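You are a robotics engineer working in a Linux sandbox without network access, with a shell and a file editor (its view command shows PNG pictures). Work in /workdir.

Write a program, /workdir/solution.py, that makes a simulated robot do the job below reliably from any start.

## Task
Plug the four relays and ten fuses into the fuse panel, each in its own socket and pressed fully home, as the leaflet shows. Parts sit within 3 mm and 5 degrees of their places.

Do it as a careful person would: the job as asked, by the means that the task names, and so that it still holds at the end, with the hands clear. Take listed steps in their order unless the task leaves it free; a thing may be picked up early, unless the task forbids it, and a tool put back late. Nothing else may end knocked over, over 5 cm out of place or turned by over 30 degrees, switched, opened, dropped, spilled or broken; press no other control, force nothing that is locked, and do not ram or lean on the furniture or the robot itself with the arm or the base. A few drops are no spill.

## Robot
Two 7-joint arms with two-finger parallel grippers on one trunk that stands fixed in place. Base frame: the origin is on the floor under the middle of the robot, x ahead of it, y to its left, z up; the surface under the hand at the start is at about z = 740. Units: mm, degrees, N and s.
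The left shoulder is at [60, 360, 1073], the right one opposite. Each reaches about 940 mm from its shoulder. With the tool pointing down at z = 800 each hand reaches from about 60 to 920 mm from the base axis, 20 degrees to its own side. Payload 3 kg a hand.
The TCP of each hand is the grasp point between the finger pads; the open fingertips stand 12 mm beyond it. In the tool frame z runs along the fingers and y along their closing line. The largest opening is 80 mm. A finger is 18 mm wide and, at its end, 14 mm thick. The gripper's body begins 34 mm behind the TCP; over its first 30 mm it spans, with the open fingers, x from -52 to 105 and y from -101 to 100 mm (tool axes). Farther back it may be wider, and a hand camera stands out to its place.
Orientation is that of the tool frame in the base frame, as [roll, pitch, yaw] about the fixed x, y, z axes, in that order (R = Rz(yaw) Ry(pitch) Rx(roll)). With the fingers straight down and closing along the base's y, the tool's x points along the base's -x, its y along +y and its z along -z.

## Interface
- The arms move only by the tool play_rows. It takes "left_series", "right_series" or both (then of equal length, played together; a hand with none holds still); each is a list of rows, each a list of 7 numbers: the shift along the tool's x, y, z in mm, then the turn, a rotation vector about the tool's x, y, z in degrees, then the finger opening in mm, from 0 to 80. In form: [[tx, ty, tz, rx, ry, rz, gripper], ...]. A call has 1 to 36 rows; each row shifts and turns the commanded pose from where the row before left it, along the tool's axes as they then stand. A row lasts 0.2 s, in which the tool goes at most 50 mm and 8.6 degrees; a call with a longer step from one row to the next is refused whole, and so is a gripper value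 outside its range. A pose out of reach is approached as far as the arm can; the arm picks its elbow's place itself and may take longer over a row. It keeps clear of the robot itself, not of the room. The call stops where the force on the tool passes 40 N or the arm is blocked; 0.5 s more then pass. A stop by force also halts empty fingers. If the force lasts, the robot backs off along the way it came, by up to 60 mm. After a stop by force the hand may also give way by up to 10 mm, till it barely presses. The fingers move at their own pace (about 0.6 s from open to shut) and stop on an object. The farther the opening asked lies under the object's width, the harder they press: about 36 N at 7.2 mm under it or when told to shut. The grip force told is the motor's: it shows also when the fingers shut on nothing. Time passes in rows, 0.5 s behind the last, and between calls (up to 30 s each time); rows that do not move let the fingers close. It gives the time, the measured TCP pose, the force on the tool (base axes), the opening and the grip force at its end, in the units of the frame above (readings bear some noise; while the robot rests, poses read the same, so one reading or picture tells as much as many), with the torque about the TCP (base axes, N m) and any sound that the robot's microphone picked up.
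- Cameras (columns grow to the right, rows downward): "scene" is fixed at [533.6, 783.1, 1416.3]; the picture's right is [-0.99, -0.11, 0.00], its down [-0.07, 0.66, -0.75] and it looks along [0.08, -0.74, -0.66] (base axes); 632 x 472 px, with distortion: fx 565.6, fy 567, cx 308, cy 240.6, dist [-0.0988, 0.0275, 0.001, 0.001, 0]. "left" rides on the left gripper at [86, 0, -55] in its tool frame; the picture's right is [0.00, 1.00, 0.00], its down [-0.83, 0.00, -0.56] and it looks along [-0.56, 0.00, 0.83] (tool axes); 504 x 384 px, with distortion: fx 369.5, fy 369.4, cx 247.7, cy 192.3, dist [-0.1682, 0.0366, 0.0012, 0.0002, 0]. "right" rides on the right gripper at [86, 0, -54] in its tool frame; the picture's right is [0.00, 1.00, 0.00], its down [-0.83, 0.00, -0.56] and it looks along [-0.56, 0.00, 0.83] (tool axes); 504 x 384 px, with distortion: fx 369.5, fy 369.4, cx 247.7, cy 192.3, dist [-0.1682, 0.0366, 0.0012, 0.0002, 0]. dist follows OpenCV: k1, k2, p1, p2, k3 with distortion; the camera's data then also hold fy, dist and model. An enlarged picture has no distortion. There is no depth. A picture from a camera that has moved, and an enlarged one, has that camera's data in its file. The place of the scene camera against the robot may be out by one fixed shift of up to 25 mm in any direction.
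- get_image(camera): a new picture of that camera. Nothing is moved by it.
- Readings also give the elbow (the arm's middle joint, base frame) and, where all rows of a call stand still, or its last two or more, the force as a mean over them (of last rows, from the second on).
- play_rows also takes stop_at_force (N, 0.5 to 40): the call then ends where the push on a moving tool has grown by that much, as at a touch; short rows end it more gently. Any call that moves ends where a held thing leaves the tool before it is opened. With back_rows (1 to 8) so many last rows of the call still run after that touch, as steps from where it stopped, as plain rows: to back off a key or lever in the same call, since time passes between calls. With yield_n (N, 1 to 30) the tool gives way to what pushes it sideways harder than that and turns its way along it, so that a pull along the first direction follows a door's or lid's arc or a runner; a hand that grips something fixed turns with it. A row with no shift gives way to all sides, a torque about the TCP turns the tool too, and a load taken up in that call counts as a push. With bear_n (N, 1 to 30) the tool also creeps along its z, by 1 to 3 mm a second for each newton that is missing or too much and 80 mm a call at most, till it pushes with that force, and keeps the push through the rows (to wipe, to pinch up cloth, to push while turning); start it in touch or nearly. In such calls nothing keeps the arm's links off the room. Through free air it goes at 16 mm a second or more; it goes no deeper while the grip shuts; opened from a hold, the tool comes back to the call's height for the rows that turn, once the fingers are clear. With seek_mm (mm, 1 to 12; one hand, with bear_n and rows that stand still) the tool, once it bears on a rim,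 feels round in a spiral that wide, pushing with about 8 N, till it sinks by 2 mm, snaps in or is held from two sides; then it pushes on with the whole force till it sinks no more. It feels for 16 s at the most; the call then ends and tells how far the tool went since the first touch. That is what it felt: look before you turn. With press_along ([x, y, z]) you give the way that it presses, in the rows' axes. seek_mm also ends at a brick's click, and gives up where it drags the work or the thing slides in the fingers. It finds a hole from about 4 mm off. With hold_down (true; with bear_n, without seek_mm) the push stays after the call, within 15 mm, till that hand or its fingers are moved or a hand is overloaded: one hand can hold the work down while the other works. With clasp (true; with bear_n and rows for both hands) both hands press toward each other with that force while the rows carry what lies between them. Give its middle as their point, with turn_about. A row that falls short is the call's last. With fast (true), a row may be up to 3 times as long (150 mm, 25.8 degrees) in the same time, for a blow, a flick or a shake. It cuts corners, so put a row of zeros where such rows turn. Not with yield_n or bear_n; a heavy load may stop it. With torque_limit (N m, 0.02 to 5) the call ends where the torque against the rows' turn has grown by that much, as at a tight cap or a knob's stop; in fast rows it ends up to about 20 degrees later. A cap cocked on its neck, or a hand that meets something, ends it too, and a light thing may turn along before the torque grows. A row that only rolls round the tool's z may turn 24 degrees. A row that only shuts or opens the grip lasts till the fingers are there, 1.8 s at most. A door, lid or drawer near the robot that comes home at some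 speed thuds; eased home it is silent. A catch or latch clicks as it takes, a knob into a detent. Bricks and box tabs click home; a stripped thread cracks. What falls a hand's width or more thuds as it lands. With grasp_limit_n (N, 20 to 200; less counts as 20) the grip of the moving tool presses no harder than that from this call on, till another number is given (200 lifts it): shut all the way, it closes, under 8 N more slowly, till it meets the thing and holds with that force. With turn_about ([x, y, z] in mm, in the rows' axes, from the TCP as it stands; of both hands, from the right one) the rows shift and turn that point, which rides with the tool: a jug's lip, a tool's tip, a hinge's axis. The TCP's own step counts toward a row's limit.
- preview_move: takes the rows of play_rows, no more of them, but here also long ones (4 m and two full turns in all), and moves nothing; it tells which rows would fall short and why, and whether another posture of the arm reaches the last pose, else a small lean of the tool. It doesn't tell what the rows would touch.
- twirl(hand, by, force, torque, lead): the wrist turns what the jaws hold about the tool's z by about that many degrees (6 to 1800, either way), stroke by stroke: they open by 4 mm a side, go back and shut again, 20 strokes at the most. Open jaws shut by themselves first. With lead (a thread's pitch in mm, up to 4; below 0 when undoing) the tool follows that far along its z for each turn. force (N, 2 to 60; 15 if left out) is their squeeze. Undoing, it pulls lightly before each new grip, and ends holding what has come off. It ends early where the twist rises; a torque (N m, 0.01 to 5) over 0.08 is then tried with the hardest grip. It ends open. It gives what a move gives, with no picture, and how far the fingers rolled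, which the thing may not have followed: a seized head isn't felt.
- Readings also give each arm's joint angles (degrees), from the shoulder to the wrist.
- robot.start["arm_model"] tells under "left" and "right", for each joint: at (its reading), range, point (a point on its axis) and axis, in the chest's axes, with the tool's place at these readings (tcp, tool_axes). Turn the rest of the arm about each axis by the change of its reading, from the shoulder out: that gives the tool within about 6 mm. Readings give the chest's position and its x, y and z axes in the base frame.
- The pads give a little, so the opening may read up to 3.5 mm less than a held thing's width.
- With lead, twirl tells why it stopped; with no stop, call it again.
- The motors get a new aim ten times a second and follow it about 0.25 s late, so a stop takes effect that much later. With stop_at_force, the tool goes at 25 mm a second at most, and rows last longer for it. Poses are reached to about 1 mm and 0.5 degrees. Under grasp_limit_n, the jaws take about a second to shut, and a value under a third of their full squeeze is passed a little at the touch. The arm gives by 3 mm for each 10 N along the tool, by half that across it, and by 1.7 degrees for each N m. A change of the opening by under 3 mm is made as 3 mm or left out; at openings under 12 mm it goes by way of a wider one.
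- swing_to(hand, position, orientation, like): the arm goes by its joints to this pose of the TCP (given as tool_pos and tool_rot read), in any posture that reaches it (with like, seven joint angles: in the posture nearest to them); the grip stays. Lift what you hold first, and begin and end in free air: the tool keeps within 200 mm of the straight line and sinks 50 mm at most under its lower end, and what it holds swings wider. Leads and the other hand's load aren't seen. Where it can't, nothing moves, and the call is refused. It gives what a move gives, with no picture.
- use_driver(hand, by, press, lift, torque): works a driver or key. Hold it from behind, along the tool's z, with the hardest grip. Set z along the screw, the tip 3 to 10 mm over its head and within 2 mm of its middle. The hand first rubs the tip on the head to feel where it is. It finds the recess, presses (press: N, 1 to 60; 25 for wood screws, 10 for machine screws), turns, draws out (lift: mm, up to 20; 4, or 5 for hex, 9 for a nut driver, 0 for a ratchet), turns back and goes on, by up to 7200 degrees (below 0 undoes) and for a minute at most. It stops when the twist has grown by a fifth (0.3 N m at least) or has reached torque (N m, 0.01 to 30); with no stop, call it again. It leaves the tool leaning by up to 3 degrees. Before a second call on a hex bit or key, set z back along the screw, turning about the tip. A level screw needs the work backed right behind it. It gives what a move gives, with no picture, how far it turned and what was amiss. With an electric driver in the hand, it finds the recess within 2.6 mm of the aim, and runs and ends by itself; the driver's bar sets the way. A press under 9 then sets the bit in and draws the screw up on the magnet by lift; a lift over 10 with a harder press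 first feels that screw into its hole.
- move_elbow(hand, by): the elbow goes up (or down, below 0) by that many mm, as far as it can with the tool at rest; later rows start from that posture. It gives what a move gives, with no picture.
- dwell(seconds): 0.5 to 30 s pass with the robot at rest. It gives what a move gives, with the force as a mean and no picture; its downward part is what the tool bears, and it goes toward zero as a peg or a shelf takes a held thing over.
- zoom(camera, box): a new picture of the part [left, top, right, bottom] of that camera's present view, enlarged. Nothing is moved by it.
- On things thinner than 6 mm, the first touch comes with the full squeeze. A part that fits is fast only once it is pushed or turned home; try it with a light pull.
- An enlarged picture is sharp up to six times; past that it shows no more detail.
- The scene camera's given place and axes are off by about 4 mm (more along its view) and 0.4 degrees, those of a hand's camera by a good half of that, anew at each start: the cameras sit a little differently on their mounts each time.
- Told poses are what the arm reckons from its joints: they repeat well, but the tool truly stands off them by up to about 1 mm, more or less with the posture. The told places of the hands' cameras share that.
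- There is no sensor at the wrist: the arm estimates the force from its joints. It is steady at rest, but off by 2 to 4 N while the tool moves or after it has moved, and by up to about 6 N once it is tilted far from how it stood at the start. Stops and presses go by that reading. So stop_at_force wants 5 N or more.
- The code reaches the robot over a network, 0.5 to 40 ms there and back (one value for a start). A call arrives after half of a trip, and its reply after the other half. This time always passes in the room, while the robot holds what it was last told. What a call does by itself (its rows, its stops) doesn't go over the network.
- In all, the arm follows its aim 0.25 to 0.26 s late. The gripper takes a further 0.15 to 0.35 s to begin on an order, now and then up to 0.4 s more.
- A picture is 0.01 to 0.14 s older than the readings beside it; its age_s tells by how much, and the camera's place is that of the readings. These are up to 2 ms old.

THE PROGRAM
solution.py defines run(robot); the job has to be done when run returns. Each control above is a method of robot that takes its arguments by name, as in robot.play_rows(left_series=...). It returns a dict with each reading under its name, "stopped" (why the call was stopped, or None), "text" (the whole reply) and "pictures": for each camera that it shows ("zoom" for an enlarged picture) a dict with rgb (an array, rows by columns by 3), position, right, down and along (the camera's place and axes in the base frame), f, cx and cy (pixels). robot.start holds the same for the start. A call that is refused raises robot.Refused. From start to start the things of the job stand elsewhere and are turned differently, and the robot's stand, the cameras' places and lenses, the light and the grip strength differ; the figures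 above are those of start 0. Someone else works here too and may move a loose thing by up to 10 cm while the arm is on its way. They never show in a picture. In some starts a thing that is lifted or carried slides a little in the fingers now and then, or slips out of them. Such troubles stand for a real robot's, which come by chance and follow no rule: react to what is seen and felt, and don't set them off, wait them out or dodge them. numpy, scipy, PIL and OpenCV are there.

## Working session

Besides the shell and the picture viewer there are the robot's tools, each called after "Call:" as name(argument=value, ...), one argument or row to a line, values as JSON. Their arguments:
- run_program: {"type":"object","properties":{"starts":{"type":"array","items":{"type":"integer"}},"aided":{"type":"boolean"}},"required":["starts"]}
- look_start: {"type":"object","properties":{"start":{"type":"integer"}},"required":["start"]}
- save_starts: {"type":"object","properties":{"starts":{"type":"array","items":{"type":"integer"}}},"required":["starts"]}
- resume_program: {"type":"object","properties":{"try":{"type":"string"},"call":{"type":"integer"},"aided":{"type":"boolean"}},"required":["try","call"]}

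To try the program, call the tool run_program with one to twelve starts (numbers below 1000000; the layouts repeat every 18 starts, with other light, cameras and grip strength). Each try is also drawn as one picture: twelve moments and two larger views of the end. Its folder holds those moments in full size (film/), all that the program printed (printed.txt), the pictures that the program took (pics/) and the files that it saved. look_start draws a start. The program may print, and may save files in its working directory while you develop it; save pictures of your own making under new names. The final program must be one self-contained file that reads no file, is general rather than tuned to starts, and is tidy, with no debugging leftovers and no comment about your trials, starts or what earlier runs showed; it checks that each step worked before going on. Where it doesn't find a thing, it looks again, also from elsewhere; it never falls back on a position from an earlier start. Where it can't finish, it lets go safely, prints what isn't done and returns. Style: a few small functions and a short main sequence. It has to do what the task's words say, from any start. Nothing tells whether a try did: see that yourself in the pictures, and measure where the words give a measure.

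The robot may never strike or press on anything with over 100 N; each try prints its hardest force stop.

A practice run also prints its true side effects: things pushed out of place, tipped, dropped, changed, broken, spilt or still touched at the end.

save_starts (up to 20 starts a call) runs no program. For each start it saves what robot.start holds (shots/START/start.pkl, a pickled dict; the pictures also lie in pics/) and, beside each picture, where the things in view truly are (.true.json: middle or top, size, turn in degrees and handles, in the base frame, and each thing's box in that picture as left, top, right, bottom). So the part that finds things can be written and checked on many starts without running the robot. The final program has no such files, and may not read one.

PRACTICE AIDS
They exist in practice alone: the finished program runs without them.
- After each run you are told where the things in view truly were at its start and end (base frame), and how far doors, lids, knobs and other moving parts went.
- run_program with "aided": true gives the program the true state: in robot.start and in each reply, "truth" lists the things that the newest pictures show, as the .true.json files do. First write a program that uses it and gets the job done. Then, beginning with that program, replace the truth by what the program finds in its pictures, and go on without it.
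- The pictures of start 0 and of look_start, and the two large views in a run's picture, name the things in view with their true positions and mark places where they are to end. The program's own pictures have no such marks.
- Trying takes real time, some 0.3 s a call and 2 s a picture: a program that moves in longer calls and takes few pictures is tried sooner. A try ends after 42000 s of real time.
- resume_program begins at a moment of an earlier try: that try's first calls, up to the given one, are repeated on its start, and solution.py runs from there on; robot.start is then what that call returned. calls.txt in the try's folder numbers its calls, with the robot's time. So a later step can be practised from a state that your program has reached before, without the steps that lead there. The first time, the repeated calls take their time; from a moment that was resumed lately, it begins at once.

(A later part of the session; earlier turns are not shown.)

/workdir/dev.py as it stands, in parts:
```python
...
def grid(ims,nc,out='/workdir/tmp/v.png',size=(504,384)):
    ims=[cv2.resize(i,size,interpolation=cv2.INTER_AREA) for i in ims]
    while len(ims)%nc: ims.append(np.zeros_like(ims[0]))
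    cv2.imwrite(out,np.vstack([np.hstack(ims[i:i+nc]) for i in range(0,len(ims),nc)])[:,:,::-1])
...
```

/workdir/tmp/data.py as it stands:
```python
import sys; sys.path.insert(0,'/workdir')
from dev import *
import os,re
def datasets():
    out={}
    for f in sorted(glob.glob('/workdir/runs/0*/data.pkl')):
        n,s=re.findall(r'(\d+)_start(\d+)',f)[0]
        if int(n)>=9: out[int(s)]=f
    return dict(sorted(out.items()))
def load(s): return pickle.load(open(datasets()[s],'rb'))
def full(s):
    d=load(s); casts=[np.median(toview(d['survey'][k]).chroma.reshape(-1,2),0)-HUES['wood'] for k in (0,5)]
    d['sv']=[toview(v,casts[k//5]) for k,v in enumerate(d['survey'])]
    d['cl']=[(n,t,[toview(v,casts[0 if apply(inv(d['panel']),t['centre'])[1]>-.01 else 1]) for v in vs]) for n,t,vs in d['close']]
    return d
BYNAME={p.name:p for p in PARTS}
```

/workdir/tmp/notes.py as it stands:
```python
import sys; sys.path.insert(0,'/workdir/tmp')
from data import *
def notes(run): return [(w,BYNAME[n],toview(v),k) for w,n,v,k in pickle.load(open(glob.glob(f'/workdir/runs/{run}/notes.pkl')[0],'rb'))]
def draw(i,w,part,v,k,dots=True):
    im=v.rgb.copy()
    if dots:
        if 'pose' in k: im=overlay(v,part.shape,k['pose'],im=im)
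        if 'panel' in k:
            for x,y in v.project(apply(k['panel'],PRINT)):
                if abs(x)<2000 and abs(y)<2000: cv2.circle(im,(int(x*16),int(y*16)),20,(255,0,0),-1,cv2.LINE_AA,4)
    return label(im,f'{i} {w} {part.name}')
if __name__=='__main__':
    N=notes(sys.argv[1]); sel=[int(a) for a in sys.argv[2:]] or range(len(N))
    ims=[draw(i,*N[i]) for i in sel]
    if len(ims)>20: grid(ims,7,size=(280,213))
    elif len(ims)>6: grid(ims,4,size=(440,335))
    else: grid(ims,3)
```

Call:
run_program(
  starts=[11,15,8,2,13,17],
  aided=true,
)

```text
start 11: the program ran to its end; ended at 712 s after 418 calls; force stops 0; side effects: relay black is still touched; picture: runs/021_start11/film.png
truly, at the start (base frame, mm): black relay middle [612.0, 105.0, 754.0], turned 8.0 degrees; green relay middle [588.0, 8.0, 754.0], turned -42.0 degrees; grey relay middle [867.0, 418.0, 754.0], turned -164.0 degrees; yellow relay middle [827.0, 239.0, 754.0], turned 65.0 degrees; blue maxi fuse middle [878.0, -214.0, 744.0], turned -152.0 degrees; orange maxi fuse middle [780.0, -117.0, 744.0], turned -163.0 degrees; green maxi fuse middle [823.0, 73.0, 749.0], turned 0.0 degrees; red maxi fuse middle [543.0, -75.0, 744.0], turned -122.0 degrees; yellow blade fuse middle [600.0, -247.0, 743.0], turned -57.0 degrees; red blade fuse middle [770.0, -368.0, 743.0], turned 133.0 degrees; green blade fuse middle [819.0, -29.0, 745.0], turned 4.0 degrees; brown blade fuse middle [819.0, -337.0, 743.0], turned 82.0 degrees; blue blade fuse middle [862.0, -95.0, 743.0], turned -45.0 degrees; purple blade fuse middle [813.0, -191.0, 743.0], turned 133.0 degrees; fuse holder middle [735.0, -225.0, 749.0], turned -90.0 degrees; relay holder middle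 [735.0, 305.0, 749.0], turned -90.0 degrees
truly, at the end (base frame, mm): black relay middle [453.0, 422.0, 1110.0], turned 180.0 degrees; green relay middle [588.0, 8.0, 754.0], turned -42.0 degrees; grey relay middle [867.0, 418.0, 754.0], turned -164.0 degrees; yellow relay middle [827.0, 239.0, 754.0], turned 65.0 degrees; blue maxi fuse middle [711.0, 142.0, 796.0], turned -90.0 degrees; orange maxi fuse middle [780.0, -117.0, 744.0], turned -163.0 degrees; green maxi fuse middle [823.0, 73.0, 749.0], turned 0.0 degrees; red maxi fuse middle [543.0, -75.0, 744.0], turned -122.0 degrees; yellow blade fuse middle [711.0, 32.0, 793.0], turned -90.0 degrees; red blade fuse middle [711.0, 15.0, 793.0], turned -90.0 degrees; green blade fuse middle [819.0, -29.0, 745.0], turned 4.0 degrees; brown blade fuse middle [690.0, 64.0, 793.0], turned 69.0 degrees; blue blade fuse middle [862.0, -95.0, 743.0], turned -45.0 degrees; purple blade fuse middle [711.0, -51.0, 793.0], turned -90.0 degrees
48 [-1.9 -0.8 12. ] None
   bear [-0.26 -0.32  3.22] 10.63 [-0.3 -0.1 12.3] None
   bear [-0.26 -0.32  3.22] 12.15 [-0.9 -0.5 14.3] None
   bear [-0.16 -0.32 -0.18] 10.2 [-0.1  0.  12.4] snap
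 push [ 0.    0.14 -0.09 -0.63  0.61  0.15] [-0.1  0.  12.4] True 18.4
pick brown blade fuse right lean 0.0 w 18.9 moved [ 0.   -0.31  0.01] 0.19 1.52 0.9
 touch True False [ 0.34 -0.27 -0.32]
 shut 18.0 [-4.89 -0.    9.64]
 put True [0.45 0.37 0.1 ] 18.0
pick brown blade fuse right lean 0.0 w 18.9 moved [ 0.42 -0.21  0.03] -0.2 1.61 0.95
 touch True False [-0.44  0.53 -0.35]
 shut 17.6 [-4.84 -0.    9.7 ]
 put True [ 0.07  0.3  -0.07] 18.0
pick brown blade fuse right lean 0.0 w 18.9 moved [-0.15 -0.04  0.02] -0.23 1.59 0.89
 touch True False [ 0.51  0.63 -0.54]
 shut 17.6 [-4.09 -0.    9.51]
 put True [0.12 0.4  0.12] 18.0
pick brown blade fuse right lean 0.0 w 18.9 moved [-0.09 -0.22  0.02] -0.18 1.56 0.88
 touch True False [ 0.1   0.41 -0.54]
 shut 18.0 [-4.19 -0.    9.51]
 put True [0.13 0.5  0.12] 18.0
pick brown blade fuse right lean 0.0 w 18.9 moved [ 0.45 -0.09  0.02] -0.14 1.64 0.92
 touch True False [ 0.15  0.18 -0.34]
 shut 18.0 [-4.33 -0.    9.72]
 put True [ 0.38 -0.21 -0.08] 18.0
pick purple blade fuse right lean 0.0 w 18.9 moved [ 0.13 -0.29  0.  ] -0.13 1.19 1.0
 touch True False [-0.04  0.16 -0.51]
 shut 18.0 [-16.69   0.     9.54]
 put False [0.61 0.66 0.3 ] 18.0
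pick purple blade fuse right lean 80.0 w 18.9 moved [0.41 0.11 0.03] 0.15 1.6 0.9
 touch True True [ 0.55 -0.02 -0.89]
 shut 18.4 [-5.22  0.   17.26]
 ref [ 0.29  0.   -0.43] [-0.1 -0.3 -1.7]
 sight [ 0.44 -0.39 -0.06] 0.98 35 part [-0.04  0.07  0.38 -0.64 -0.08 -0.07] 0.62 0.89
   bear [0.11 0.09 7.42] 1.15 [-0.1  2.  -0.1] None
   bear [0.01 0.09 6.72] 1.99 [1.5 1.9 0.9] None
   bear [-0.19  0.09  6.22] 3.02 [1.  1.6 2.7] None
   bear [-0.29 -0.01  5.82] 4.17 [0.8 3.  4.5] None
   bear [-0.29 -0.11  5.42] 5.31 [-0.5  2.3  7.6] None
 probe (0, 0) [ 0.22 -0.01] depth 1.38 [-0.5  2.3  7.6]
   bear [-0.29 -0.01  5.42] 6.86 [-1.3  1.9  9.6] None
   bear [-0.29 -0.01  5.02] 8.0 [ 0.9  2.5 10. ] None
   bear [-0.19 -0.01  4.92] 9.45 [-0.3  1.9 12.4] None
   bear [-0.09  0.09  3.42] 9.49 [ 1.1  2.2 13.2] None
   bear [-0.09 -0.01  3.42] 11.0 [ 0.2  1.8 14.9] None
   bear [-0.09 -0.01  3.12] 12.15 [-1.   1.2 16.9] None
   bear [-0.19 -0.01 -0.08] 10.49 [ 0.6  2.6 13.6] snap
 push [ 0.03 -0.17  0.01 -0.64  0.56 -0.03] [ 0.6  2.6 13.6] True 18.4








































 [0 1 1 1 0 1]

start 15: the program ran to its end; ended at 654 s after 438 calls; force stops 0; side effects: none; picture: runs/021_start15/film.png
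truly, at the start (base frame, mm): black relay middle [531.0, 356.0, 754.0], turned -16.0 degrees; green relay middle [544.0, 122.0, 754.0], turned 120.0 degrees; grey relay middle [583.0, 196.0, 754.0], turned -75.0 degrees; yellow relay middle [843.0, 323.0, 754.0], turned -105.0 degrees; blue maxi fuse middle [530.0, -191.0, 744.0], turned 1.0 degrees; orange maxi fuse middle [528.0, 27.0, 744.0], turned 75.0 degrees; green maxi fuse middle [564.0, -297.0, 744.0], turned -12.0 degrees; red maxi fuse middle [860.0, -264.0, 744.0], turned 44.0 degrees; yellow blade fuse middle [797.0, -231.0, 743.0], turned 79.0 degrees; red blade fuse middle [610.0, 86.0, 749.0], turned 178.0 degrees; green blade fuse middle [794.0, -99.0, 743.0], turned -96.0 degrees; brown blade fuse middle [638.0, -389.0, 743.0], turned 169.0 degrees; blue blade fuse middle [494.0, -31.0, 743.0], turned 151.0 degrees; purple blade fuse middle [560.0, -77.0, 743.0], turned 76.0 degrees; fuse holder middle [685.0, -275.0, 749.0], turned -90.0 degrees; relay holder middle [685.0, 255.0, 749.0], turned -90.0 degrees
truly, at the end (base frame, mm): black relay middle [719.0, 78.0, 798.0], turned -90.0 degrees; green relay middle [544.0, 122.0, 754.0], turned 120.0 degrees; grey relay middle [583.0, 196.0, 754.0], turned -75.0 degrees; yellow relay middle [843.0, 323.0, 754.0], turned -105.0 degrees; blue maxi fuse middle [661.0, 92.0, 795.0], turned -90.0 degrees; orange maxi fuse middle [528.0, 27.0, 744.0], turned 75.0 degrees; green maxi fuse middle [564.0, -297.0, 744.0], turned -12.0 degrees; red maxi fuse middle [860.0, -264.0, 744.0], turned 44.0 degrees; yellow blade fuse middle [661.0, -18.0, 793.0], turned -90.0 degrees; red blade fuse middle [661.0, -35.0, 793.0], turned -90.0 degrees;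 green blade fuse middle [794.0, -99.0, 743.0], turned -96.0 degrees; brown blade fuse middle [661.0, -68.0, 793.0], turned -90.0 degrees; blue blade fuse middle [494.0, -30.0, 743.0], turned 150.0 degrees; purple blade fuse middle [661.0, -101.0, 793.0], turned -90.0 degrees
37 [ 1.1 -1.5 17.7] snap
 push [-0.12 -0.17 -0.03 -0.41  0.53  0.05] [ 1.1 -1.5 17.7] True 18.4
pick brown blade fuse right lean 0.0 w 18.9 moved [-0.94 -0.51 -0.01] 0.23 1.48 0.92
 touch True False [-0.45  0.04 -0.47]
 shut 18.0 [7.66 0.   9.55]
 put True [ 0.24 -0.11  0.15] 18.0
pick brown blade fuse right lean 80.0 w 18.9 moved [0.08 0.01 0.02] -0.17 1.45 0.9
 touch True False [ 0.15 -0.34 -0.89]
 shut 18.4 [-5.25  0.   17.25]
 ref [-0.12  0.34  0.37] [ 0.  -2.5  2.2]
 sight [-0.06 -0.4   0.1 ] 0.98 74 part [-0.03  0.25 -0.23 -0.41 -0.1  -0.08] 0.48 0.88
   bear [-0.22 -0.22  7.36] 1.09 [-1.1 -2.1  4.1] None
   bear [ 0.08 -0.22  6.66] 1.85 [ 0.6 -1.8  6.1] None
   bear [-0.02 -0.02  6.16] 2.88 [ 0.4 -2.3  7. ] None
   bear [-0.22 -0.02  5.66] 3.93 [-0.1 -0.9  9.5] None
 probe (0, 0) [0.14 0.02] depth 1.14 [-0.1 -0.9  9.5]
   bear [-0.22 -0.02  5.16] 4.97 [-1.6 -1.7 12.8] None
   bear [-0.12 -0.02  4.66] 6.02 [-2.  -1.7 13.8] None
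   bear [-0.12 -0.02  4.66] 7.55 [-0.2 -1.1 14.8] None
   bear [-0.32 -0.32  3.76] 8.11 [-1.5 -1.7 17.5] None
   bear [-0.32 -0.32  3.36] 9.24 [-2.3 -2.1 19.5] None
   bear [-0.22 -0.22  3.16] 10.58 [-0.6 -1.7 20.9] None
   bear [-0.12 -0.22  0.06] 9.03 [ 0.3 -0.9 16.7] snap
 push [-0.05  0.13  0.1  -0.33  0.55 -0.07] [ 0.3 -0.9 16.7] True 18.4
pick purple blade fuse right lean 0.0 w 19.2 moved [-0.28  0.04  0.01] 0.71 1.62 0.98
 touch True False [ 0.28 -0.42 -0.58]
 shut 18.4 [-0.29 -2.8   9.47]
 put True [ 0.04 -0.41  0.25] 18.4
pick purple blade fuse right lean 80.0 w 18.9 moved [ 0.02 -0.29  0.02] -0.18 1.61 0.9
 touch True False [ 0.13  0.47 -0.79]
 shut 18.4 [-5.29  0.   17.58]
 ref [-0.02  0.14  2.55] [-0.1 -1.8  1.7]
 sight [ 0.19 -0.58  0.15] 0.99 49 part [ 0.01 -1.11 -2.42  0.53  0.08  0.  ] 0.68 0.9
   bear [-0.44 -0.68  6.79] 0.54 [-0.9 -2.6  3.3] None
   bear [-0.34 -0.68  6.39] 1.68 [-1.3 -2.4  4.9] None
   bear [-0.24 -0.58  5.79] 2.63 [-0.4 -2.3  7.2] None
 probe (0, 0) [0.12 0.56] depth 1.01 [-0.4 -2.3  7.2]
   bear [-0.24 -0.58  5.59] 3.98 [-0.8 -2.8  8.8] None
   bear [-0.14 -0.58  5.29] 5.13 [-1.5 -3.1 10.7] None
   bear [-0.04 -0.78  4.59] 5.97 [ 0.3 -2.8 12.8] None
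   bear [-0.14 -0.78  4.09] 7.02 [-0.8 -3.2 15.4] None
   bear [-0.14 -0.78  3.69] 8.17 [-1.4 -3.9 17.5] None
   bear [-0.04 -0.68  3.49] 9.52 [ 0.6 -3.2 18.7] None
   bear [-0.44 -0.68  0.29] 7.86 [ 1.  -3.1 15.4] snap
 push [ 0.22  0.6   0.34 -0.26  0.72  0.05] [ 1.  -3.1 15.4] True 18.0








































 [1 1 1 1 1 1]

start 8: the program ran to its end; ended at 524 s after 373 calls; force stops 0; side effects: none; picture: runs/021_start8/film.png
truly, at the start (base frame, mm): black relay middle [580.0, 471.0, 754.0], turned 147.0 degrees; green relay middle [390.0, 239.0, 754.0], turned 24.0 degrees; grey relay middle [719.0, 278.0, 754.0], turned 79.0 degrees; yellow relay middle [690.0, 479.0, 754.0], turned -63.0 degrees; blue maxi fuse middle [706.0, -67.0, 744.0], turned 175.0 degrees; orange maxi fuse middle [743.0, -167.0, 744.0], turned -8.0 degrees; green maxi fuse middle [648.0, -290.0, 744.0], turned -157.0 degrees; red maxi fuse middle [452.0, -292.0, 744.0], turned 101.0 degrees; yellow blade fuse middle [666.0, -147.0, 743.0], turned 166.0 degrees; red blade fuse middle [392.0, -83.0, 743.0], turned -104.0 degrees; green blade fuse middle [459.0, -220.0, 743.0], turned -84.0 degrees; brown blade fuse middle [459.0, -49.0, 743.0], turned 66.0 degrees; purple blade fuse middle [417.0, 50.0, 743.0], turned -146.0 degrees; fuse holder middle [585.0, -175.0, 749.0], turned -90.0 degrees; relay holder middle [585.0, 355.0, 749.0], turned -90.0 degrees; leaflet middle [860.0, 213.0, 873.0], turned -89.0 degrees
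truly, at the end (base frame, mm): black relay middle [619.0, 178.0, 798.0], turned -90.0 degrees; green relay middle [390.0, 239.0, 754.0], turned 24.0 degrees; grey relay middle [719.0, 278.0, 754.0], turned 79.0 degrees; yellow relay middle [690.0, 479.0, 754.0], turned -63.0 degrees; blue maxi fuse middle [561.0, 192.0, 795.0], turned -90.0 degrees; orange maxi fuse middle [743.0, -167.0, 744.0], turned -8.0 degrees; green maxi fuse middle [648.0, -290.0, 744.0], turned -157.0 degrees; red maxi fuse middle [452.0, -292.0, 744.0], turned 101.0 degrees; yellow blade fuse middle [561.0, 82.0, 793.0], turned -90.0 degrees; red blade fuse middle [561.0, 66.0, 793.0], turned -90.0 degrees; green blade fuse middle [459.0, -220.0, 743.0], turned -84.0 degrees; brown blade fuse middle [561.0, 32.0, 793.0], turned -90.0 degrees; blue blade fuse middle [577.0, -291.0, 743.0], turned 66.0 degrees; purple blade fuse middle [561.0, 0.0, 793.0], turned -90.0 degrees; relay holder middle [585.0, 355.0, 749.0], turned -90.0 degrees
 6.82] 2.04 [2.2 0.8 2.7] None
   bear [ 0.17 -0.18  6.12] 2.89 [ 1.  -0.8  4.7] None
   bear [ 0.17 -0.18  5.82] 4.13 [-0.9 -1.4  6.5] None
   bear [ 0.17 -0.08  5.62] 5.38 [-0.7 -4.3  9.2] None
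 probe (0, 0.6) [-0.22  0.61] depth 1.18 [-0.7 -4.3  9.2]
   bear [-0.13 -0.18  5.22] 6.44 [-0.5 -2.7 12.2] None
   bear [-0.13 -0.18  4.72] 7.48 [-0.1 -3.  14.4] None
   bear [-0.13 -0.08  4.22] 8.52 [-0.5 -4.  17.3] None
   bear [-0.13 -0.08  3.92] 9.68 [ 0.8 -2.6 18.9] None
   bear [-0.13 -0.18  3.32] 10.63 [ 0.2 -2.5 20. ] None
   bear [-0.03 -0.38  1.82] 10.67 [ 1.  -1.5 17.2] None
   bear [0.07 0.02 0.32] 10.68 [ 0.8 -0.8 21.6] snap
 push [-0.25  0.41  0.41 -0.53  0.54 -0.03] [ 0.8 -0.8 21.6] True 17.8
pick purple blade fuse right lean 0.0 w 18.9 moved [-0.85 -0.23 -0.01] -0.24 1.74 0.99
 touch True True [ 0.13  0.13 -0.97]
 shut 17.8 [ 7.96 -0.    9.08]
 put True [-0.   -0.06  0.06] 17.8
pick purple blade fuse right lean 80.0 w 18.9 moved [-1.11  0.03 -0.01] -0.37 1.54 0.93
 touch True False [-0.2   0.22 -1.55]
 shut 18.1 [-4.55  0.   17.95]
 ref [ 0.33  0.2  -0.16] [ 1.  -2.3 -1.4]
 sight [-0.22 -0.32 -0.32] 1.0 46 part [-0.1  -0.08 -0.1  -0.88 -0.03 -0.03] 0.53 0.86
   bear [0.14 0.09 7.31] 1.08 [ 0.7 -2.2  1.8] None
   bear [ 0.04 -0.01  6.61] 1.85 [ 3.  -0.4  4.3] None
   bear [-0.06 -0.01  6.11] 2.88 [ 1.  -0.7  7.4] None
 probe (0, 0) [ 0.   -0.05] depth 0.69 [ 1.  -0.7  7.4]
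 push [ 0.   -0.05  6.14 -0.2   0.23  0.08] [ 1.  -0.7  7.4] False 18.1
   bear [ 0.24 -0.21  7.41] 1.17 [ 0.1 -0.5  2.2] None
   bear [0.24 0.19 6.71] 1.94 [1.4 1.1 4. ] None
   bear [ 0.04 -0.11  6.01] 2.77 [-0.4  0.7  7.4] None
 probe (0, 0.6) [-0.04  0.65] depth 0.79 [-0.4  0.7  7.4]
 push [-0.04  0.65  6.04 -0.2   0.03  0.11] [-0.4  0.7  7.4] False 18.1
   bear [-0.26 -0.21  7.51] 1.19 [-2.2 -2.5  1.1] None
   bear [-0.16 -0.11  6.61] 1.76 [ 0.  -1.1  2.5] None
   bear [-0.06 -0.01  5.91] 2.59 [-0.3 -2.5  3.2] None
   bear [-0.06 -0.11  5.71] 3.93 [-1.1 -3.   5.7] None
   bear [-0.06 -0.11  5.41] 5.17 [-1.8 -3.5  7.7] None
 probe (0, -0.6) [ 0.   -0.61] depth 1.39 [-1.8 -3.5  7.7]
   bear [-0.26 -0.51  5.31] 6.53 [-1.  -1.9  9.2] None
   bear [-0.06 -0.11  4.31] 7.07 [-2.2 -2.  12.2] None
   bear [-0.06 -0.21  4.21] 8.51 [-2.7 -2.3 13.8] None
   bear [-0.06 -0.31  3.71] 9.56 [-0.7 -1.6 18.2] None
   bear [-0.16 -0.41  0.41] 7.81 [ 0.9  0.4 13.9] snap
 push [ 0.02 -0.4   0.5  -0.7   0.52  0.14] [ 0.9  0.4 13.9] True 18.1








































 [1 1 1 1 1 1]

start 2: the program ran to its end; ended at 731 s after 446 calls; force stops 0; side effects: none; picture: runs/021_start2/film.png
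truly, at the start (base frame, mm): black relay middle [708.0, 122.0, 754.0], turned -118.0 degrees; green relay middle [542.0, 109.0, 757.0], turned 90.0 degrees; grey relay middle [692.0, 60.0, 754.0], turned 133.0 degrees; yellow relay middle [612.0, 117.0, 754.0], turned 93.0 degrees; blue maxi fuse middle [396.0, -299.0, 744.0], turned 135.0 degrees; orange maxi fuse middle [692.0, -302.0, 744.0], turned -69.0 degrees; green maxi fuse middle [787.0, -266.0, 744.0], turned -54.0 degrees; red maxi fuse middle [725.0, -241.0, 744.0], turned 21.0 degrees; yellow blade fuse middle [467.0, -91.0, 743.0], turned 111.0 degrees; red blade fuse middle [332.0, -358.0, 743.0], turned -107.0 degrees; green blade fuse middle [625.0, -416.0, 743.0], turned 115.0 degrees; brown blade fuse middle [442.0, -178.0, 743.0], turned -115.0 degrees; blue blade fuse middle [729.0, -427.0, 743.0], turned -36.0 degrees; purple blade fuse middle [556.0, -207.0, 743.0], turned 154.0 degrees; relay holder middle [585.0, 205.0, 749.0], turned -90.0 degrees; fuse holder middle [585.0, -325.0, 749.0], turned -90.0 degrees
truly, at the end (base frame, mm): black relay middle [548.0, -105.0, 804.0], turned -49.0 degrees; green relay middle [542.0, 109.0, 757.0], turned 90.0 degrees; grey relay middle [692.0, 60.0, 754.0], turned 133.0 degrees; yellow relay middle [612.0, 117.0, 754.0], turned 93.0 degrees; blue maxi fuse middle [561.0, 42.0, 795.0], turned -90.0 degrees; orange maxi fuse middle [692.0, -302.0, 744.0], turned -69.0 degrees; green maxi fuse middle [787.0, -266.0, 744.0], turned -54.0 degrees; red maxi fuse middle [725.0, -241.0, 744.0], turned 21.0 degrees; yellow blade fuse middle [539.0, -132.0, 793.0], turned -80.0 degrees; red blade fuse middle [561.0, -85.0, 793.0], turned 90.0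 degrees; green blade fuse middle [625.0, -416.0, 743.0], turned 115.0 degrees; brown blade fuse middle [540.0, -50.0, 793.0], turned 83.0 degrees; blue blade fuse middle [729.0, -427.0, 743.0], turned -36.0 degrees; purple blade fuse middle [539.0, -22.0, 793.0], turned 72.0 degrees; fuse holder middle [585.0, -325.0, 749.0], turned -90.0 degrees; relay holder middle [585.0, 205.0, 749.0], turned -90.0 degrees
  5.2] None
   bear [-0.02  0.2   5.98] 4.06 [ 1.8 -2.5  6.2] None
   bear [-0.02  0.2   5.68] 5.23 [ 1.  -1.6  8.8] None
 probe (0, 0) [0.02 0.19] depth 1.12 [ 1.  -1.6  8.8]
   bear [-0.02  0.2   5.48] 6.49 [ 0.4 -1.2 10.8] None
   bear [0.08 0.2  4.48] 6.94 [ 2.2 -1.5 12.4] None
   bear [0.08 0.2  4.38] 8.39 [ 1.9 -1.1 13.8] None
   bear [-0.12  0.3   3.58] 9.05 [ 0.8 -2.  16.7] None
   bear [-0.12  0.4   3.08] 10.1 [ 0.3 -1.7 18.5] None
   bear [-0.02  0.3  -0.22] 8.24 [ 3.1 -2.4 14.5] snap
 push [ 0.08  0.2  -0.18 -0.35 -0.31  0.11] [ 3.1 -2.4 14.5] True 18.1
pick brown blade fuse left lean 0.0 w 18.9 moved [-0.4   0.81 -0.  ] -0.39 1.53 0.94
 touch True False [ 0.44  0.23 -0.94]
 shut 17.8 [-4.83  0.    9.11]
 put False [ 0.87 -0.18  0.11] 17.8
pick brown blade fuse left lean 0.0 w 18.9 moved [-0.04 -0.2   0.01] 0.1 1.59 0.92
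 touch True False [ 0.61 -0.2  -0.74]
 shut 17.8 [-3.78 -0.    9.32]
 put True [ 0.33 -0.5   0.01] 17.8
pick brown blade fuse left lean 0.0 w 18.9 moved [-0.39 -0.05  0.01] -0.12 1.5 0.91
 touch True False [ 0.4   0.07 -0.84]
 shut 17.8 [-3.89 -0.    9.21]
 put True [ 0.54 -0.38 -0.18] 17.8
pick brown blade fuse left lean 0.0 w 18.9 moved [ 0.55 -0.28  0.01] -0.06 1.54 0.93
 touch True True [-0.06 -0.32 -0.74]
 shut 17.8 [-4.76 -0.    9.31]
 put True [-0.01  0.04 -0.09] 17.8
pick brown blade fuse left lean 0.0 w 18.9 moved [ 0.11 -0.09  0.02] 0.01 1.61 0.96
 touch True False [ 0.24 -0.52 -0.85]
 shut 17.8 [-4.16 -0.    9.2 ]
 put True [ 0.3  -0.79  0.02] 17.8
pick purple blade fuse left lean 0.0 w 19.2 moved [0.29 0.06 0.01] -0.07 1.79 1.0
 touch True False [ 0.08 -0.35 -0.85]
 shut 18.1 [-12.42   2.8    9.2 ]
 put True [ 0.72 -0.59  1.22] 18.1
pick purple blade fuse left lean 0.0 w 19.2 moved [-1.55  0.74  0.02] -1.46 1.66 0.99
 touch True False [ 0.55  0.16 -0.95]
 shut 18.3 [0.23 2.8  9.2 ]
 put True [0.23 0.15 0.02] 18.3
pick purple blade fuse left lean 0.0 w 19.2 moved [-0.05 -0.53  0.03] 0.15 1.68 0.99
 touch True False [ 0.33  0.19 -0.76]
 shut 18.3 [0.22 2.8  9.29]
 put True [ 0.01  0.13 -0.17] 18.3
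pick purple blade fuse left lean 0.0 w 19.2 moved [-0.1   0.05  0.02] 0.04 1.7 0.99
 touch True True [ 0.71  0.33 -0.85]
 shut 18.3 [-0.33  2.8   9.3 ]
 put True [ 0.33  0.09 -0.18] 18.3
pick purple blade fuse left lean 0.0 w 19.2 moved [-0.41 -0.12  0.02] -0.09 1.68 0.99
 touch True False [-0.01  0.15 -0.86]
 shut 18.3 [0.34 2.8  9.2 ]
 put True [-0.29  0.47  0.02] 18.3








































 [0 1 0 1 0 0]

start 13: the program ran to its end; ended at 691 s after 425 calls; force stops 0; side effects: none; picture: runs/021_start13/film.png
truly, at the start (base frame, mm): black relay middle [558.0, 131.0, 754.0], turned 115.0 degrees; green relay middle [920.0, 212.0, 754.0], turned 93.0 degrees; grey relay middle [528.0, 22.0, 754.0], turned -107.0 degrees; yellow relay middle [846.0, 143.0, 754.0], turned 139.0 degrees; blue maxi fuse middle [612.0, -214.0, 744.0], turned -37.0 degrees; orange maxi fuse middle [789.0, -460.0, 744.0], turned -14.0 degrees; green maxi fuse middle [617.0, -418.0, 744.0], turned 23.0 degrees; red maxi fuse middle [839.0, -277.0, 744.0], turned -90.0 degrees; yellow blade fuse middle [607.0, -58.0, 743.0], turned 179.0 degrees; red blade fuse middle [611.0, -131.0, 743.0], turned 14.0 degrees; brown blade fuse middle [583.0, -4.0, 743.0], turned 117.0 degrees; blue blade fuse middle [850.0, -363.0, 743.0], turned -154.0 degrees; purple blade fuse middle [529.0, -245.0, 743.0], turned -12.0 degrees; relay holder middle [735.0, 205.0, 749.0], turned -90.0 degrees; fuse holder middle [735.0, -325.0, 749.0], turned -90.0 degrees
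truly, at the end (base frame, mm): black relay middle [697.0, -106.0, 804.0], turned 145.0 degrees; green relay middle [920.0, 212.0, 754.0], turned 93.0 degrees; grey relay middle [528.0, 22.0, 754.0], turned -107.0 degrees; yellow relay middle [846.0, 143.0, 754.0], turned 139.0 degrees; blue maxi fuse middle [711.0, 42.0, 795.0], turned -90.0 degrees; orange maxi fuse middle [789.0, -460.0, 744.0], turned -14.0 degrees; green maxi fuse middle [617.0, -418.0, 744.0], turned 23.0 degrees; red maxi fuse middle [839.0, -277.0, 744.0], turned -90.0 degrees; yellow blade fuse middle [711.0, -68.0, 793.0], turned -90.0 degrees; red blade fuse middle [689.0, -51.0, 793.0], turned 82.0 degrees; brown blade fuse middle [688.0, -8.0, 793.0], turned -78.0 degrees; blue blade fuse middle [850.0, -363.0, 743.0], turned -154.0 degrees; purple blade fuse middle [689.0, -134.0, 793.0], turned 32.0 degrees
 17.8
pick red blade fuse right lean 0.01 w 18.9 moved [-0.04 -0.05  0.04] -0.06 1.68 0.98
 touch True True [-0.22 -0.12  0.31]
 shut 17.8 [-5.    0.   10.37]
 put True [ 0.5  -0.03  0.04] 17.8
pick red blade fuse right lean 0.01 w 18.9 moved [-0.28  0.04  0.03] -0.0 1.66 0.92
 touch True True [-0.14  0.08  0.41]
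 shut 17.8 [-4.84  0.   10.46]
 put True [ 0.23 -0.12 -0.17] 17.8
pick red blade fuse right lean 0.01 w 18.9 moved [ 0.4  -0.02  0.04] -0.13 1.68 0.95
 touch True True [-0.24  0.32  0.21]
 shut 17.8 [-4.94 -0.   10.26]
 put True [ 0.02 -0.61  0.14] 17.8
pick brown blade fuse right lean 10.0 w 18.9 moved [ 0.43 -0.4   0.01] -0.17 1.32 0.83
 touch True True [ 0.41 -0.2   0.29]
 shut 17.8 [-9.55  0.   10.22]
 put False [0.76 0.41 0.07] 17.8
pick brown blade fuse right lean 0.01 w 18.9 moved [ 0.08 -0.2   0.03] 0.2 1.47 0.89
 touch True True [-0.41  0.37  0.41]
 shut 17.8 [-4.99  0.   10.47]
 put True [ 0.63 -0.09  0.13] 17.8
pick brown blade fuse right lean 0.01 w 18.9 moved [-0.39  0.35  0.04] -0.07 1.5 0.91
 touch True True [-0.12  0.43  0.41]
 shut 17.8 [-4.82  0.   10.46]
 put True [ 0.35  0.17 -0.16] 17.8
pick brown blade fuse right lean 0.01 w 18.9 moved [0.03 0.14 0.03] -0.51 1.47 0.88
 touch True True [-0.16  0.39  0.41]
 shut 17.8 [-4.86  0.   10.46]
 put True [ 0.68  0.21 -0.17] 17.8
pick brown blade fuse right lean 0.01 w 18.9 moved [-0.58 -0.93  0.03] -0.02 1.5 0.88
 touch True True [-0.58  0.31  0.41]
 shut 17.8 [-5.28  0.   10.46]
 put True [0.51 0.57 0.13] 17.8
pick purple blade fuse right lean 0.0 w 19.2 moved [0.42 0.31 0.01] 0.58 1.7 0.94
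 touch True True [-0.24 -0.33  0.07]
 shut 18.1 [-0.36 -2.8  10.23]
 put True [-0.16  0.36  0.29] 18.1
pick purple blade fuse right lean 0.01 w 19.2 moved [-0.11  0.01  0.01] -0.17 1.55 1.0
 touch True True [ 0.57 -0.27  0.44]
 shut 18.1 [-0.28 -2.8  10.59]
 put False [ 0.68 -0.05 -0.19] 18.1
pick purple blade fuse right lean 0.01 w 19.2 moved [ 0.05 -0.41  0.01] -0.17 1.55 0.98
 touch True True [ 0.37 -0.15  0.34]
 shut 18.1 [-0.17 -2.8  10.39]
 put True [0.48 0.54 0.01] 18.1
pick purple blade fuse right lean 0.01 w 19.2 moved [-0.84 -0.51  0.01] -0.0 1.54 1.0
 touch True True [ 0.36 -0.34  0.14]
 shut 18.1 [-0.36 -2.8  10.19]
 put False [0.08 0.33 0.11] 18.1
pick purple blade fuse right lean 0.01 w 19.2 moved [ 0.23 -0.    0.01] 0.11 1.59 0.99
 touch True True [ 0.59 -0.04  0.34]
 shut 18.1 [-0.05 -2.8  10.3 ]
 put True [0.12 0.23 0.11] 18.1








































 [0 1 1 0 0 0]

start 17: the program ran to its end; ended at 585 s after 423 calls; force stops 0; side effects: none; picture: runs/021_start17/film.png
truly, at the start (base frame, mm): black relay middle [836.0, 336.0, 754.0], turned -68.0 degrees; green relay middle [589.0, 319.0, 754.0], turned 46.0 degrees; grey relay middle [476.0, 266.0, 754.0], turned 105.0 degrees; yellow relay middle [553.0, 116.0, 754.0], turned -91.0 degrees; blue maxi fuse middle [547.0, 6.0, 744.0], turned 120.0 degrees; orange maxi fuse middle [846.0, -118.0, 744.0], turned 56.0 degrees; green maxi fuse middle [780.0, -255.0, 744.0], turned -2.0 degrees; red maxi fuse middle [820.0, -49.0, 744.0], turned -79.0 degrees; yellow blade fuse middle [574.0, -165.0, 743.0], turned 123.0 degrees; red blade fuse middle [775.0, -141.0, 743.0], turned -168.0 degrees; green blade fuse middle [791.0, -95.0, 743.0], turned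 -71.0 degrees; brown blade fuse middle [817.0, 246.0, 743.0], turned 139.0 degrees; blue blade fuse middle [725.0, -326.0, 743.0], turned 43.0 degrees; purple blade fuse middle [653.0, 13.0, 749.0], turned -103.0 degrees; fuse holder middle [685.0, -125.0, 749.0], turned -90.0 degrees; relay holder middle [685.0, 405.0, 749.0], turned -90.0 degrees
truly, at the end (base frame, mm): black relay middle [719.0, 228.0, 797.0], turned -90.0 degrees; green relay middle [589.0, 319.0, 754.0], turned 46.0 degrees; grey relay middle [476.0, 266.0, 754.0], turned 105.0 degrees; yellow relay middle [553.0, 116.0, 754.0], turned -91.0 degrees; blue maxi fuse middle [661.0, 242.0, 795.0], turned 90.0 degrees; orange maxi fuse middle [846.0, -118.0, 744.0], turned 56.0 degrees; green maxi fuse middle [780.0, -255.0, 744.0], turned -2.0 degrees; red maxi fuse middle [820.0, -49.0, 744.0], turned -79.0 degrees; red blade fuse middle [661.0, 115.0, 793.0], turned -90.0 degrees; green blade fuse middle [791.0, -95.0, 743.0], turned -71.0 degrees; brown blade fuse middle [661.0, 82.0, 793.0], turned -90.0 degrees; blue blade fuse middle [725.0, -326.0, 743.0], turned 43.0 degrees; purple blade fuse middle [661.0, 50.0, 793.0], turned -90.0 degrees; relay holder middle [685.0, 405.0, 749.0], turned -90.0 degrees
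epth 0.63 [-0.4 -0.7  9.3]
 push [-0.02  0.47  6.2  -0.18  0.26 -0.05] [-0.4 -0.7  9.3] False 18.0
   bear [-0.17  0.28  7.36] 1.07 [0.2 2.5 1.4] None
   bear [-0.17  0.08  7.06] 2.23 [-0.3  4.   3.4] None
   bear [-0.27  0.08  6.66] 3.37 [-1.   3.6  5.4] None
   bear [-0.17  0.08  6.16] 4.42 [-1.8  3.2  7. ] None
   bear [-0.07  0.08  5.66] 5.46 [-2.8  2.5  9.6] None
 probe (0, 1.2) [0.08 1.01] depth 1.14 [-2.8  2.5  9.6]
   bear [-0.07 -0.02  5.76] 7.11 [-1.8  3.3 11. ] None
   bear [-0.27  0.18  4.96] 7.77 [-2.4  2.7 13.2] None
   bear [-0.27  0.18  4.56] 8.9 [-2.8  2.5 14.3] None
   bear [-0.37 -0.12  4.06] 9.84 [-2.1  2.6 15.8] None
   bear [-0.27 -0.62  3.66] 10.99 [-2.3  1.4 17.5] None
   bear [-0.27 -0.62  3.56] 12.33 [-2.9  0.9 19. ] None
   bear [-0.17 -0.62  3.16] 13.39 [-4.1 -0.2 22.3] None
   bear [-0.07 -0.52  2.86] 14.64 [-4.9 -0.6 24. ] None
   bear [-0.17 -0.62  2.76] 16.08 [-3.2  0.2 25.3] None
   bear [ 0.13 -0.52  1.26] 16.04 [-1.   2.9 21.2] snap
 push [-0.31  1.45  1.41 -0.88  0.56 -0.1 ] [-1.   2.9 21.2] True 18.5
pick purple blade fuse right lean 10.0 w 18.9 moved [-0.75 -0.79 -0.03] 0.41 1.72 0.97
 touch True True [ 0.27 -0.32 -0.9 ]
 shut 18.0 [4.24 0.   9.95]
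 put True [0.23 0.05 0.08] 18.0
pick purple blade fuse right lean 80.0 w 18.9 moved [-0.84  0.18  0.  ] -0.76 1.58 0.92
 touch True False [-0.24  0.1  -1.29]
 shut 18.4 [-4.8   0.   18.03]
 ref [ 0.32  0.59 -0.53] [0.8 1.2 0.8]
 sight [-0.09 -0.61 -0.1 ] 0.95 54 part [-0.19  0.38  0.42 -0.79  0.19  0.1 ] 0.64 0.82
   bear [0.27 0.54 7.09] 0.77 [-0.9  1.3  2.1] None
   bear [0.37 0.54 6.29] 1.43 [2.2 2.6 3.4] None
   bear [0.27 0.54 5.89] 2.55 [0.9 3.5 4.5] None
   bear [0.07 0.64 5.69] 3.9 [-0.3  2.9  7.2] None
 probe (0, 0) [-0.06 -0.69] depth 1.11 [-0.3  2.9  7.2]
   bear [0.07 0.64 5.49] 5.24 [-0.8  2.5  8.4] None
   bear [0.07 0.54 5.19] 6.4 [ 0.4  3.4 11.3] None
   bear [0.07 0.24 4.79] 7.54 [-0.5  2.6 12.5] None
   bear [0.07 0.24 4.39] 8.68 [-1.4  2.1 14.6] None
   bear [-0.03  0.04  4.29] 10.13 [-0.1  2.8 16. ] None
   bear [-0.03  0.04  3.89] 11.27 [-0.9  2.3 18.3] None
   bear [0.27 0.04 2.79] 11.71 [-1.9  1.2 20.8] None
   bear [ 0.47 -0.16  1.99] 12.44 [-2.1 -0.3 21.3] None
   bear [-0.03 -0.26  0.99] 12.97 [-0.7  0.5 21.9] None
   bear [ 0.07 -0.16 -1.41] 12.09 [ 0.7  1.7 19.5] None
   bear [-0.03 -0.26 -3.01] 12.01 [-2.4 -0.6 20. ] snap
 push [-0.08  0.12 -2.95 -0.48  0.4   0.07] [-2.4 -0.6 20. ] True 18.4








































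 [1 1 1 1 1 1]
```

```bash
cd /workdir; for s in 11 2 13; do echo == $s; grep -v '^$' runs/021_start$s/printed.txt | grep -v -E '^   bear|^cal' | cut -c1-330 | awk '/^pick blue maxi/{exit} NR>6'; done; grep -c REFUSED runs/021*/printed.txt
```

```text
== 11
pick black relay right lean 0.0 w 27.9 moved [-1.33 -0.13 -0.02] 0.49 1.36 1.0
 touch False False [0.31 0.61 0.16]
 shut 28.1 [-15.05  -0.     4.79]
 put False [0.27 0.22 0.06] 28.1
inspect black relay [692.97 -33.67 801.73] [ 0.01 -1.    0.  ] 0.75 0.93
pick black relay left lean 80.0 w 27.9 moved [2.9  0.09 0.03] 0.09 0.37 0.58
black relay: it is not where it was
inspect black relay [693.05 -33.56 802.14] [ 0. -1. -0.] 0.77 0.98
pick black relay left lean 80.0 w 27.9 moved [2.71 0.68 0.02] -0.89 0.38 0.7
 touch False False [ 0.59 -0.25  0.18]
 shut 28.1 [ 0.48 -0.   14.95]
REFUSED left it found no way there; nothing moved [  49.5   37.8  -10.7  106.7 -126.9   50.4  -24. ] [ 35.46  56.1  -23.07  69.11  11.14  61.19 105.33] [668.6  -33.6  897.6  137.63  -0.79 115.7 ] [ 768.97  125.52  846.14 -121.64  122.54   10.53]
  after [ 17.4  53.6   4.2  69.1 -14.6  61.4 117. ] [-0.62 -0.43 -0.16  0.12 -0.    0.08] None
black relay: its pins do not meet the panel
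inspect black relay [480.49 181.   753.81] [-0.   -1.    0.03] 1.95 0.9
pick black relay left lean 0.0 w 27.9 moved [-0.29 -0.86 -0.07] -0.04 2.11 0.97
 touch False False [ 0.9  -0.41  0.31]
 shut 28.1 [10.33 -0.    4.84]
 put True [ 1.06 -0.63 -0.28] 28.1
inspect black relay [691.7  -34.25 802.04] [ 0.   -1.   -0.01] 0.73 0.95
pick black relay left lean 80.0 w 27.9 moved [2.36 0.77 0.02] -0.84 0.41 0.69
 touch False False [-0.21  0.07  0.48]
 shut 28.1 [ 0.18  0.   15.83]
REFUSED left it found no way there; nothing moved [  50.2   37.4  -11.1  107.1 -126.1   50.3  -24. ] [ 35.55  56.1  -23.11  69.01  10.94  61.31 105.72] [665.5  -33.5  899.1  137.79  -0.26 115.42] [ 768.95  125.01  846.94 -121.73  122.17   10.66]
  after [ 17.   53.9   5.2  68.6 -15.7  62.1 117.7] [ 0.65 -0.05  0.13 -0.05 -0.2   0.2 ] None
black relay: its pins do not meet the panel
drag blue maxi fuse right [ 887.01 -209.63  762.72  -20.9   158.76    3.69] [-47.63 -27.5    0.  ] True [ 0.59 -0.17  0.98]
 dragged [-47.41 -26.87   0.88] [ 0.5 -1.2  0.7] None
inspect blue maxi fuse [ 836.   -237.1   744.89] [ 0.  1. -0.] 1.93 0.98
== 2
pick black relay left lean 0.0 w 27.9 moved [ 0.06 -0.2  -0.06] -0.17 1.43 1.0
 touch False False [ 0.57 -0.08  0.07]
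 shut 28.1 [-9.68 -0.    4.68]
 put False [ 0.48 -0.26 -0.25] 28.1
inspect black relay [ 543.53 -106.17  802.26] [-0.04 -1.   -0.01] 0.8 0.88
pick black relay right lean 80.0 w 27.9 moved [ 2.37 -0.47  0.01] 0.92 0.32 0.75
 touch False False [ 0.46 -0.35  0.69]
 shut 28.1 [ 0.52 -0.   18.12]
black relay: its pins do not meet the panel
inspect black relay [328.69 -35.2  754.28] [-0. -1. -0.] 2.19 0.92
pick black relay right lean 0.0 w 27.9 moved [ 0.16 -0.22 -0.09] -0.04 1.37 1.0
 touch False False [ 0.49  0.23 -0.21]
 shut 28.1 [-15.96   0.     4.22]
 put True [0.26 0.3  0.23] 28.1
inspect black relay [ 542.87 -105.02  802.36] [-0.04 -1.   -0.  ] 0.77 0.87
pick black relay right lean 80.0 w 27.9 moved [ 2.75 -0.3   0.02] 0.13 0.3 0.68
 touch False False [ 0.23  0.37 -0.32]
 shut 28.1 [ 0.84 -0.   15.27]
STOPPED right stopped (right hand): the held thing left the tool; the commanded pose is now the measured one [ 25.7  28.2  10.1 109.5  -4.5  41.2 -57. ] [ 25.46  29.15   9.84 106.85   5.63  39.12 -60.32] [ 576.7     9.7   883.1  -131.33  120.36    2.22] [ 593.69   26.51  896.43 -122.16  122.23   10.81] [0.2 0.4 0.3]
black relay: the arm was stopped on its way
inspect black relay [589.92 -52.76 803.23] [-0.03  1.   -0.  ] 0.92 0.82
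pick black relay right lean 0.0 w 27.9 moved [ 0.68  0.09 -0.07] -0.47 0.76 0.95
 touch False False [-0.07  0.55  0.29]
 shut 28.1 [-15.21  -0.     4.68]
 put True [ 0.7   0.98 -0.16] 28.1
inspect black relay [ 542.59 -105.14  802.21] [0.02 1.   0.01] 0.87 0.91
== 13
pick black relay right lean 0.0 w 27.9 moved [ 0.51 -0.52  0.04] 0.01 1.48 0.96
 touch False False [-0.22  0.33  0.18]
 shut 28.1 [-9.07  0.    4.75]
 put False [0.62 0.02 0.22] 28.1
inspect black relay [ 693.54 -106.1   804.07] [ 1.  0. -0.] 0.61 0.57
pick black relay right lean 0.0 w 27.9 moved [-0.18  0.08  0.05] -0.14 0.77 0.83
 touch False False [ 0.14 -0.15  0.24]
 shut 28.1 [-15.31   0.     4.64]
 put True [0.37 0.21 0.06] 28.1
inspect black relay [ 692.11 -106.76  801.6 ] [ 0. -1. -0.] 0.81 0.69
pick black relay right lean 80.0 w 27.9 moved [3.3  0.66 0.01] -1.0 0.27 0.58
black relay: it is not where it was
inspect black relay [ 692.04 -106.19  802.28] [-0.03 -1.   -0.01] 0.81 0.92
pick black relay right lean 80.0 w 27.9 moved [ 2.98 -0.05  0.02] 0.25 0.32 0.61
 touch False False [-0.17 -0.21  0.35]
 shut 28.1 [ 0.27  0.   15.77]
black relay: its pins do not meet the panel
inspect black relay [ 477.45 -106.65  754.64] [-0. -1. -0.] 1.73 0.85
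pick black relay right lean 0.0 w 27.9 moved [-0.11 -0.34  0.07] -0.21 2.13 0.96
 touch False False [0.11 0.1  0.06]
 shut 28.1 [15.58  0.    4.61]
 put True [1.16 0.16 0.04] 28.1
inspect black relay [ 693.28 -105.77  801.48] [-0.04 -1.   -0.  ] 0.7 0.87
runs/021_start11/printed.txt:2
runs/021_start13/printed.txt:0
runs/021_start15/printed.txt:0
runs/021_start17/printed.txt:0
runs/021_start2/printed.txt:0
runs/021_start8/printed.txt:0
```

```bash
cd /workdir; export OMP_NUM_THREADS=1 OPENBLAS_NUM_THREADS=1; cat > tmp/t21.py <<'E'
import sys; sys.path.insert(0,'/workdir/tmp')
from notes import *
ims=[]
for run in sys.argv[2:]:
    N=notes(run); sel=[i for i,n in enumerate(N) if n[1].name.startswith(sys.argv[1])][2:8]
    ims+=[draw(i,*N[i]) for i in sel]
grid(ims,6,size=(330,252))
E
python tmp/t21.py black 021_start11 021_start2 021_start13 021_start8
```

```text
(no output)
```

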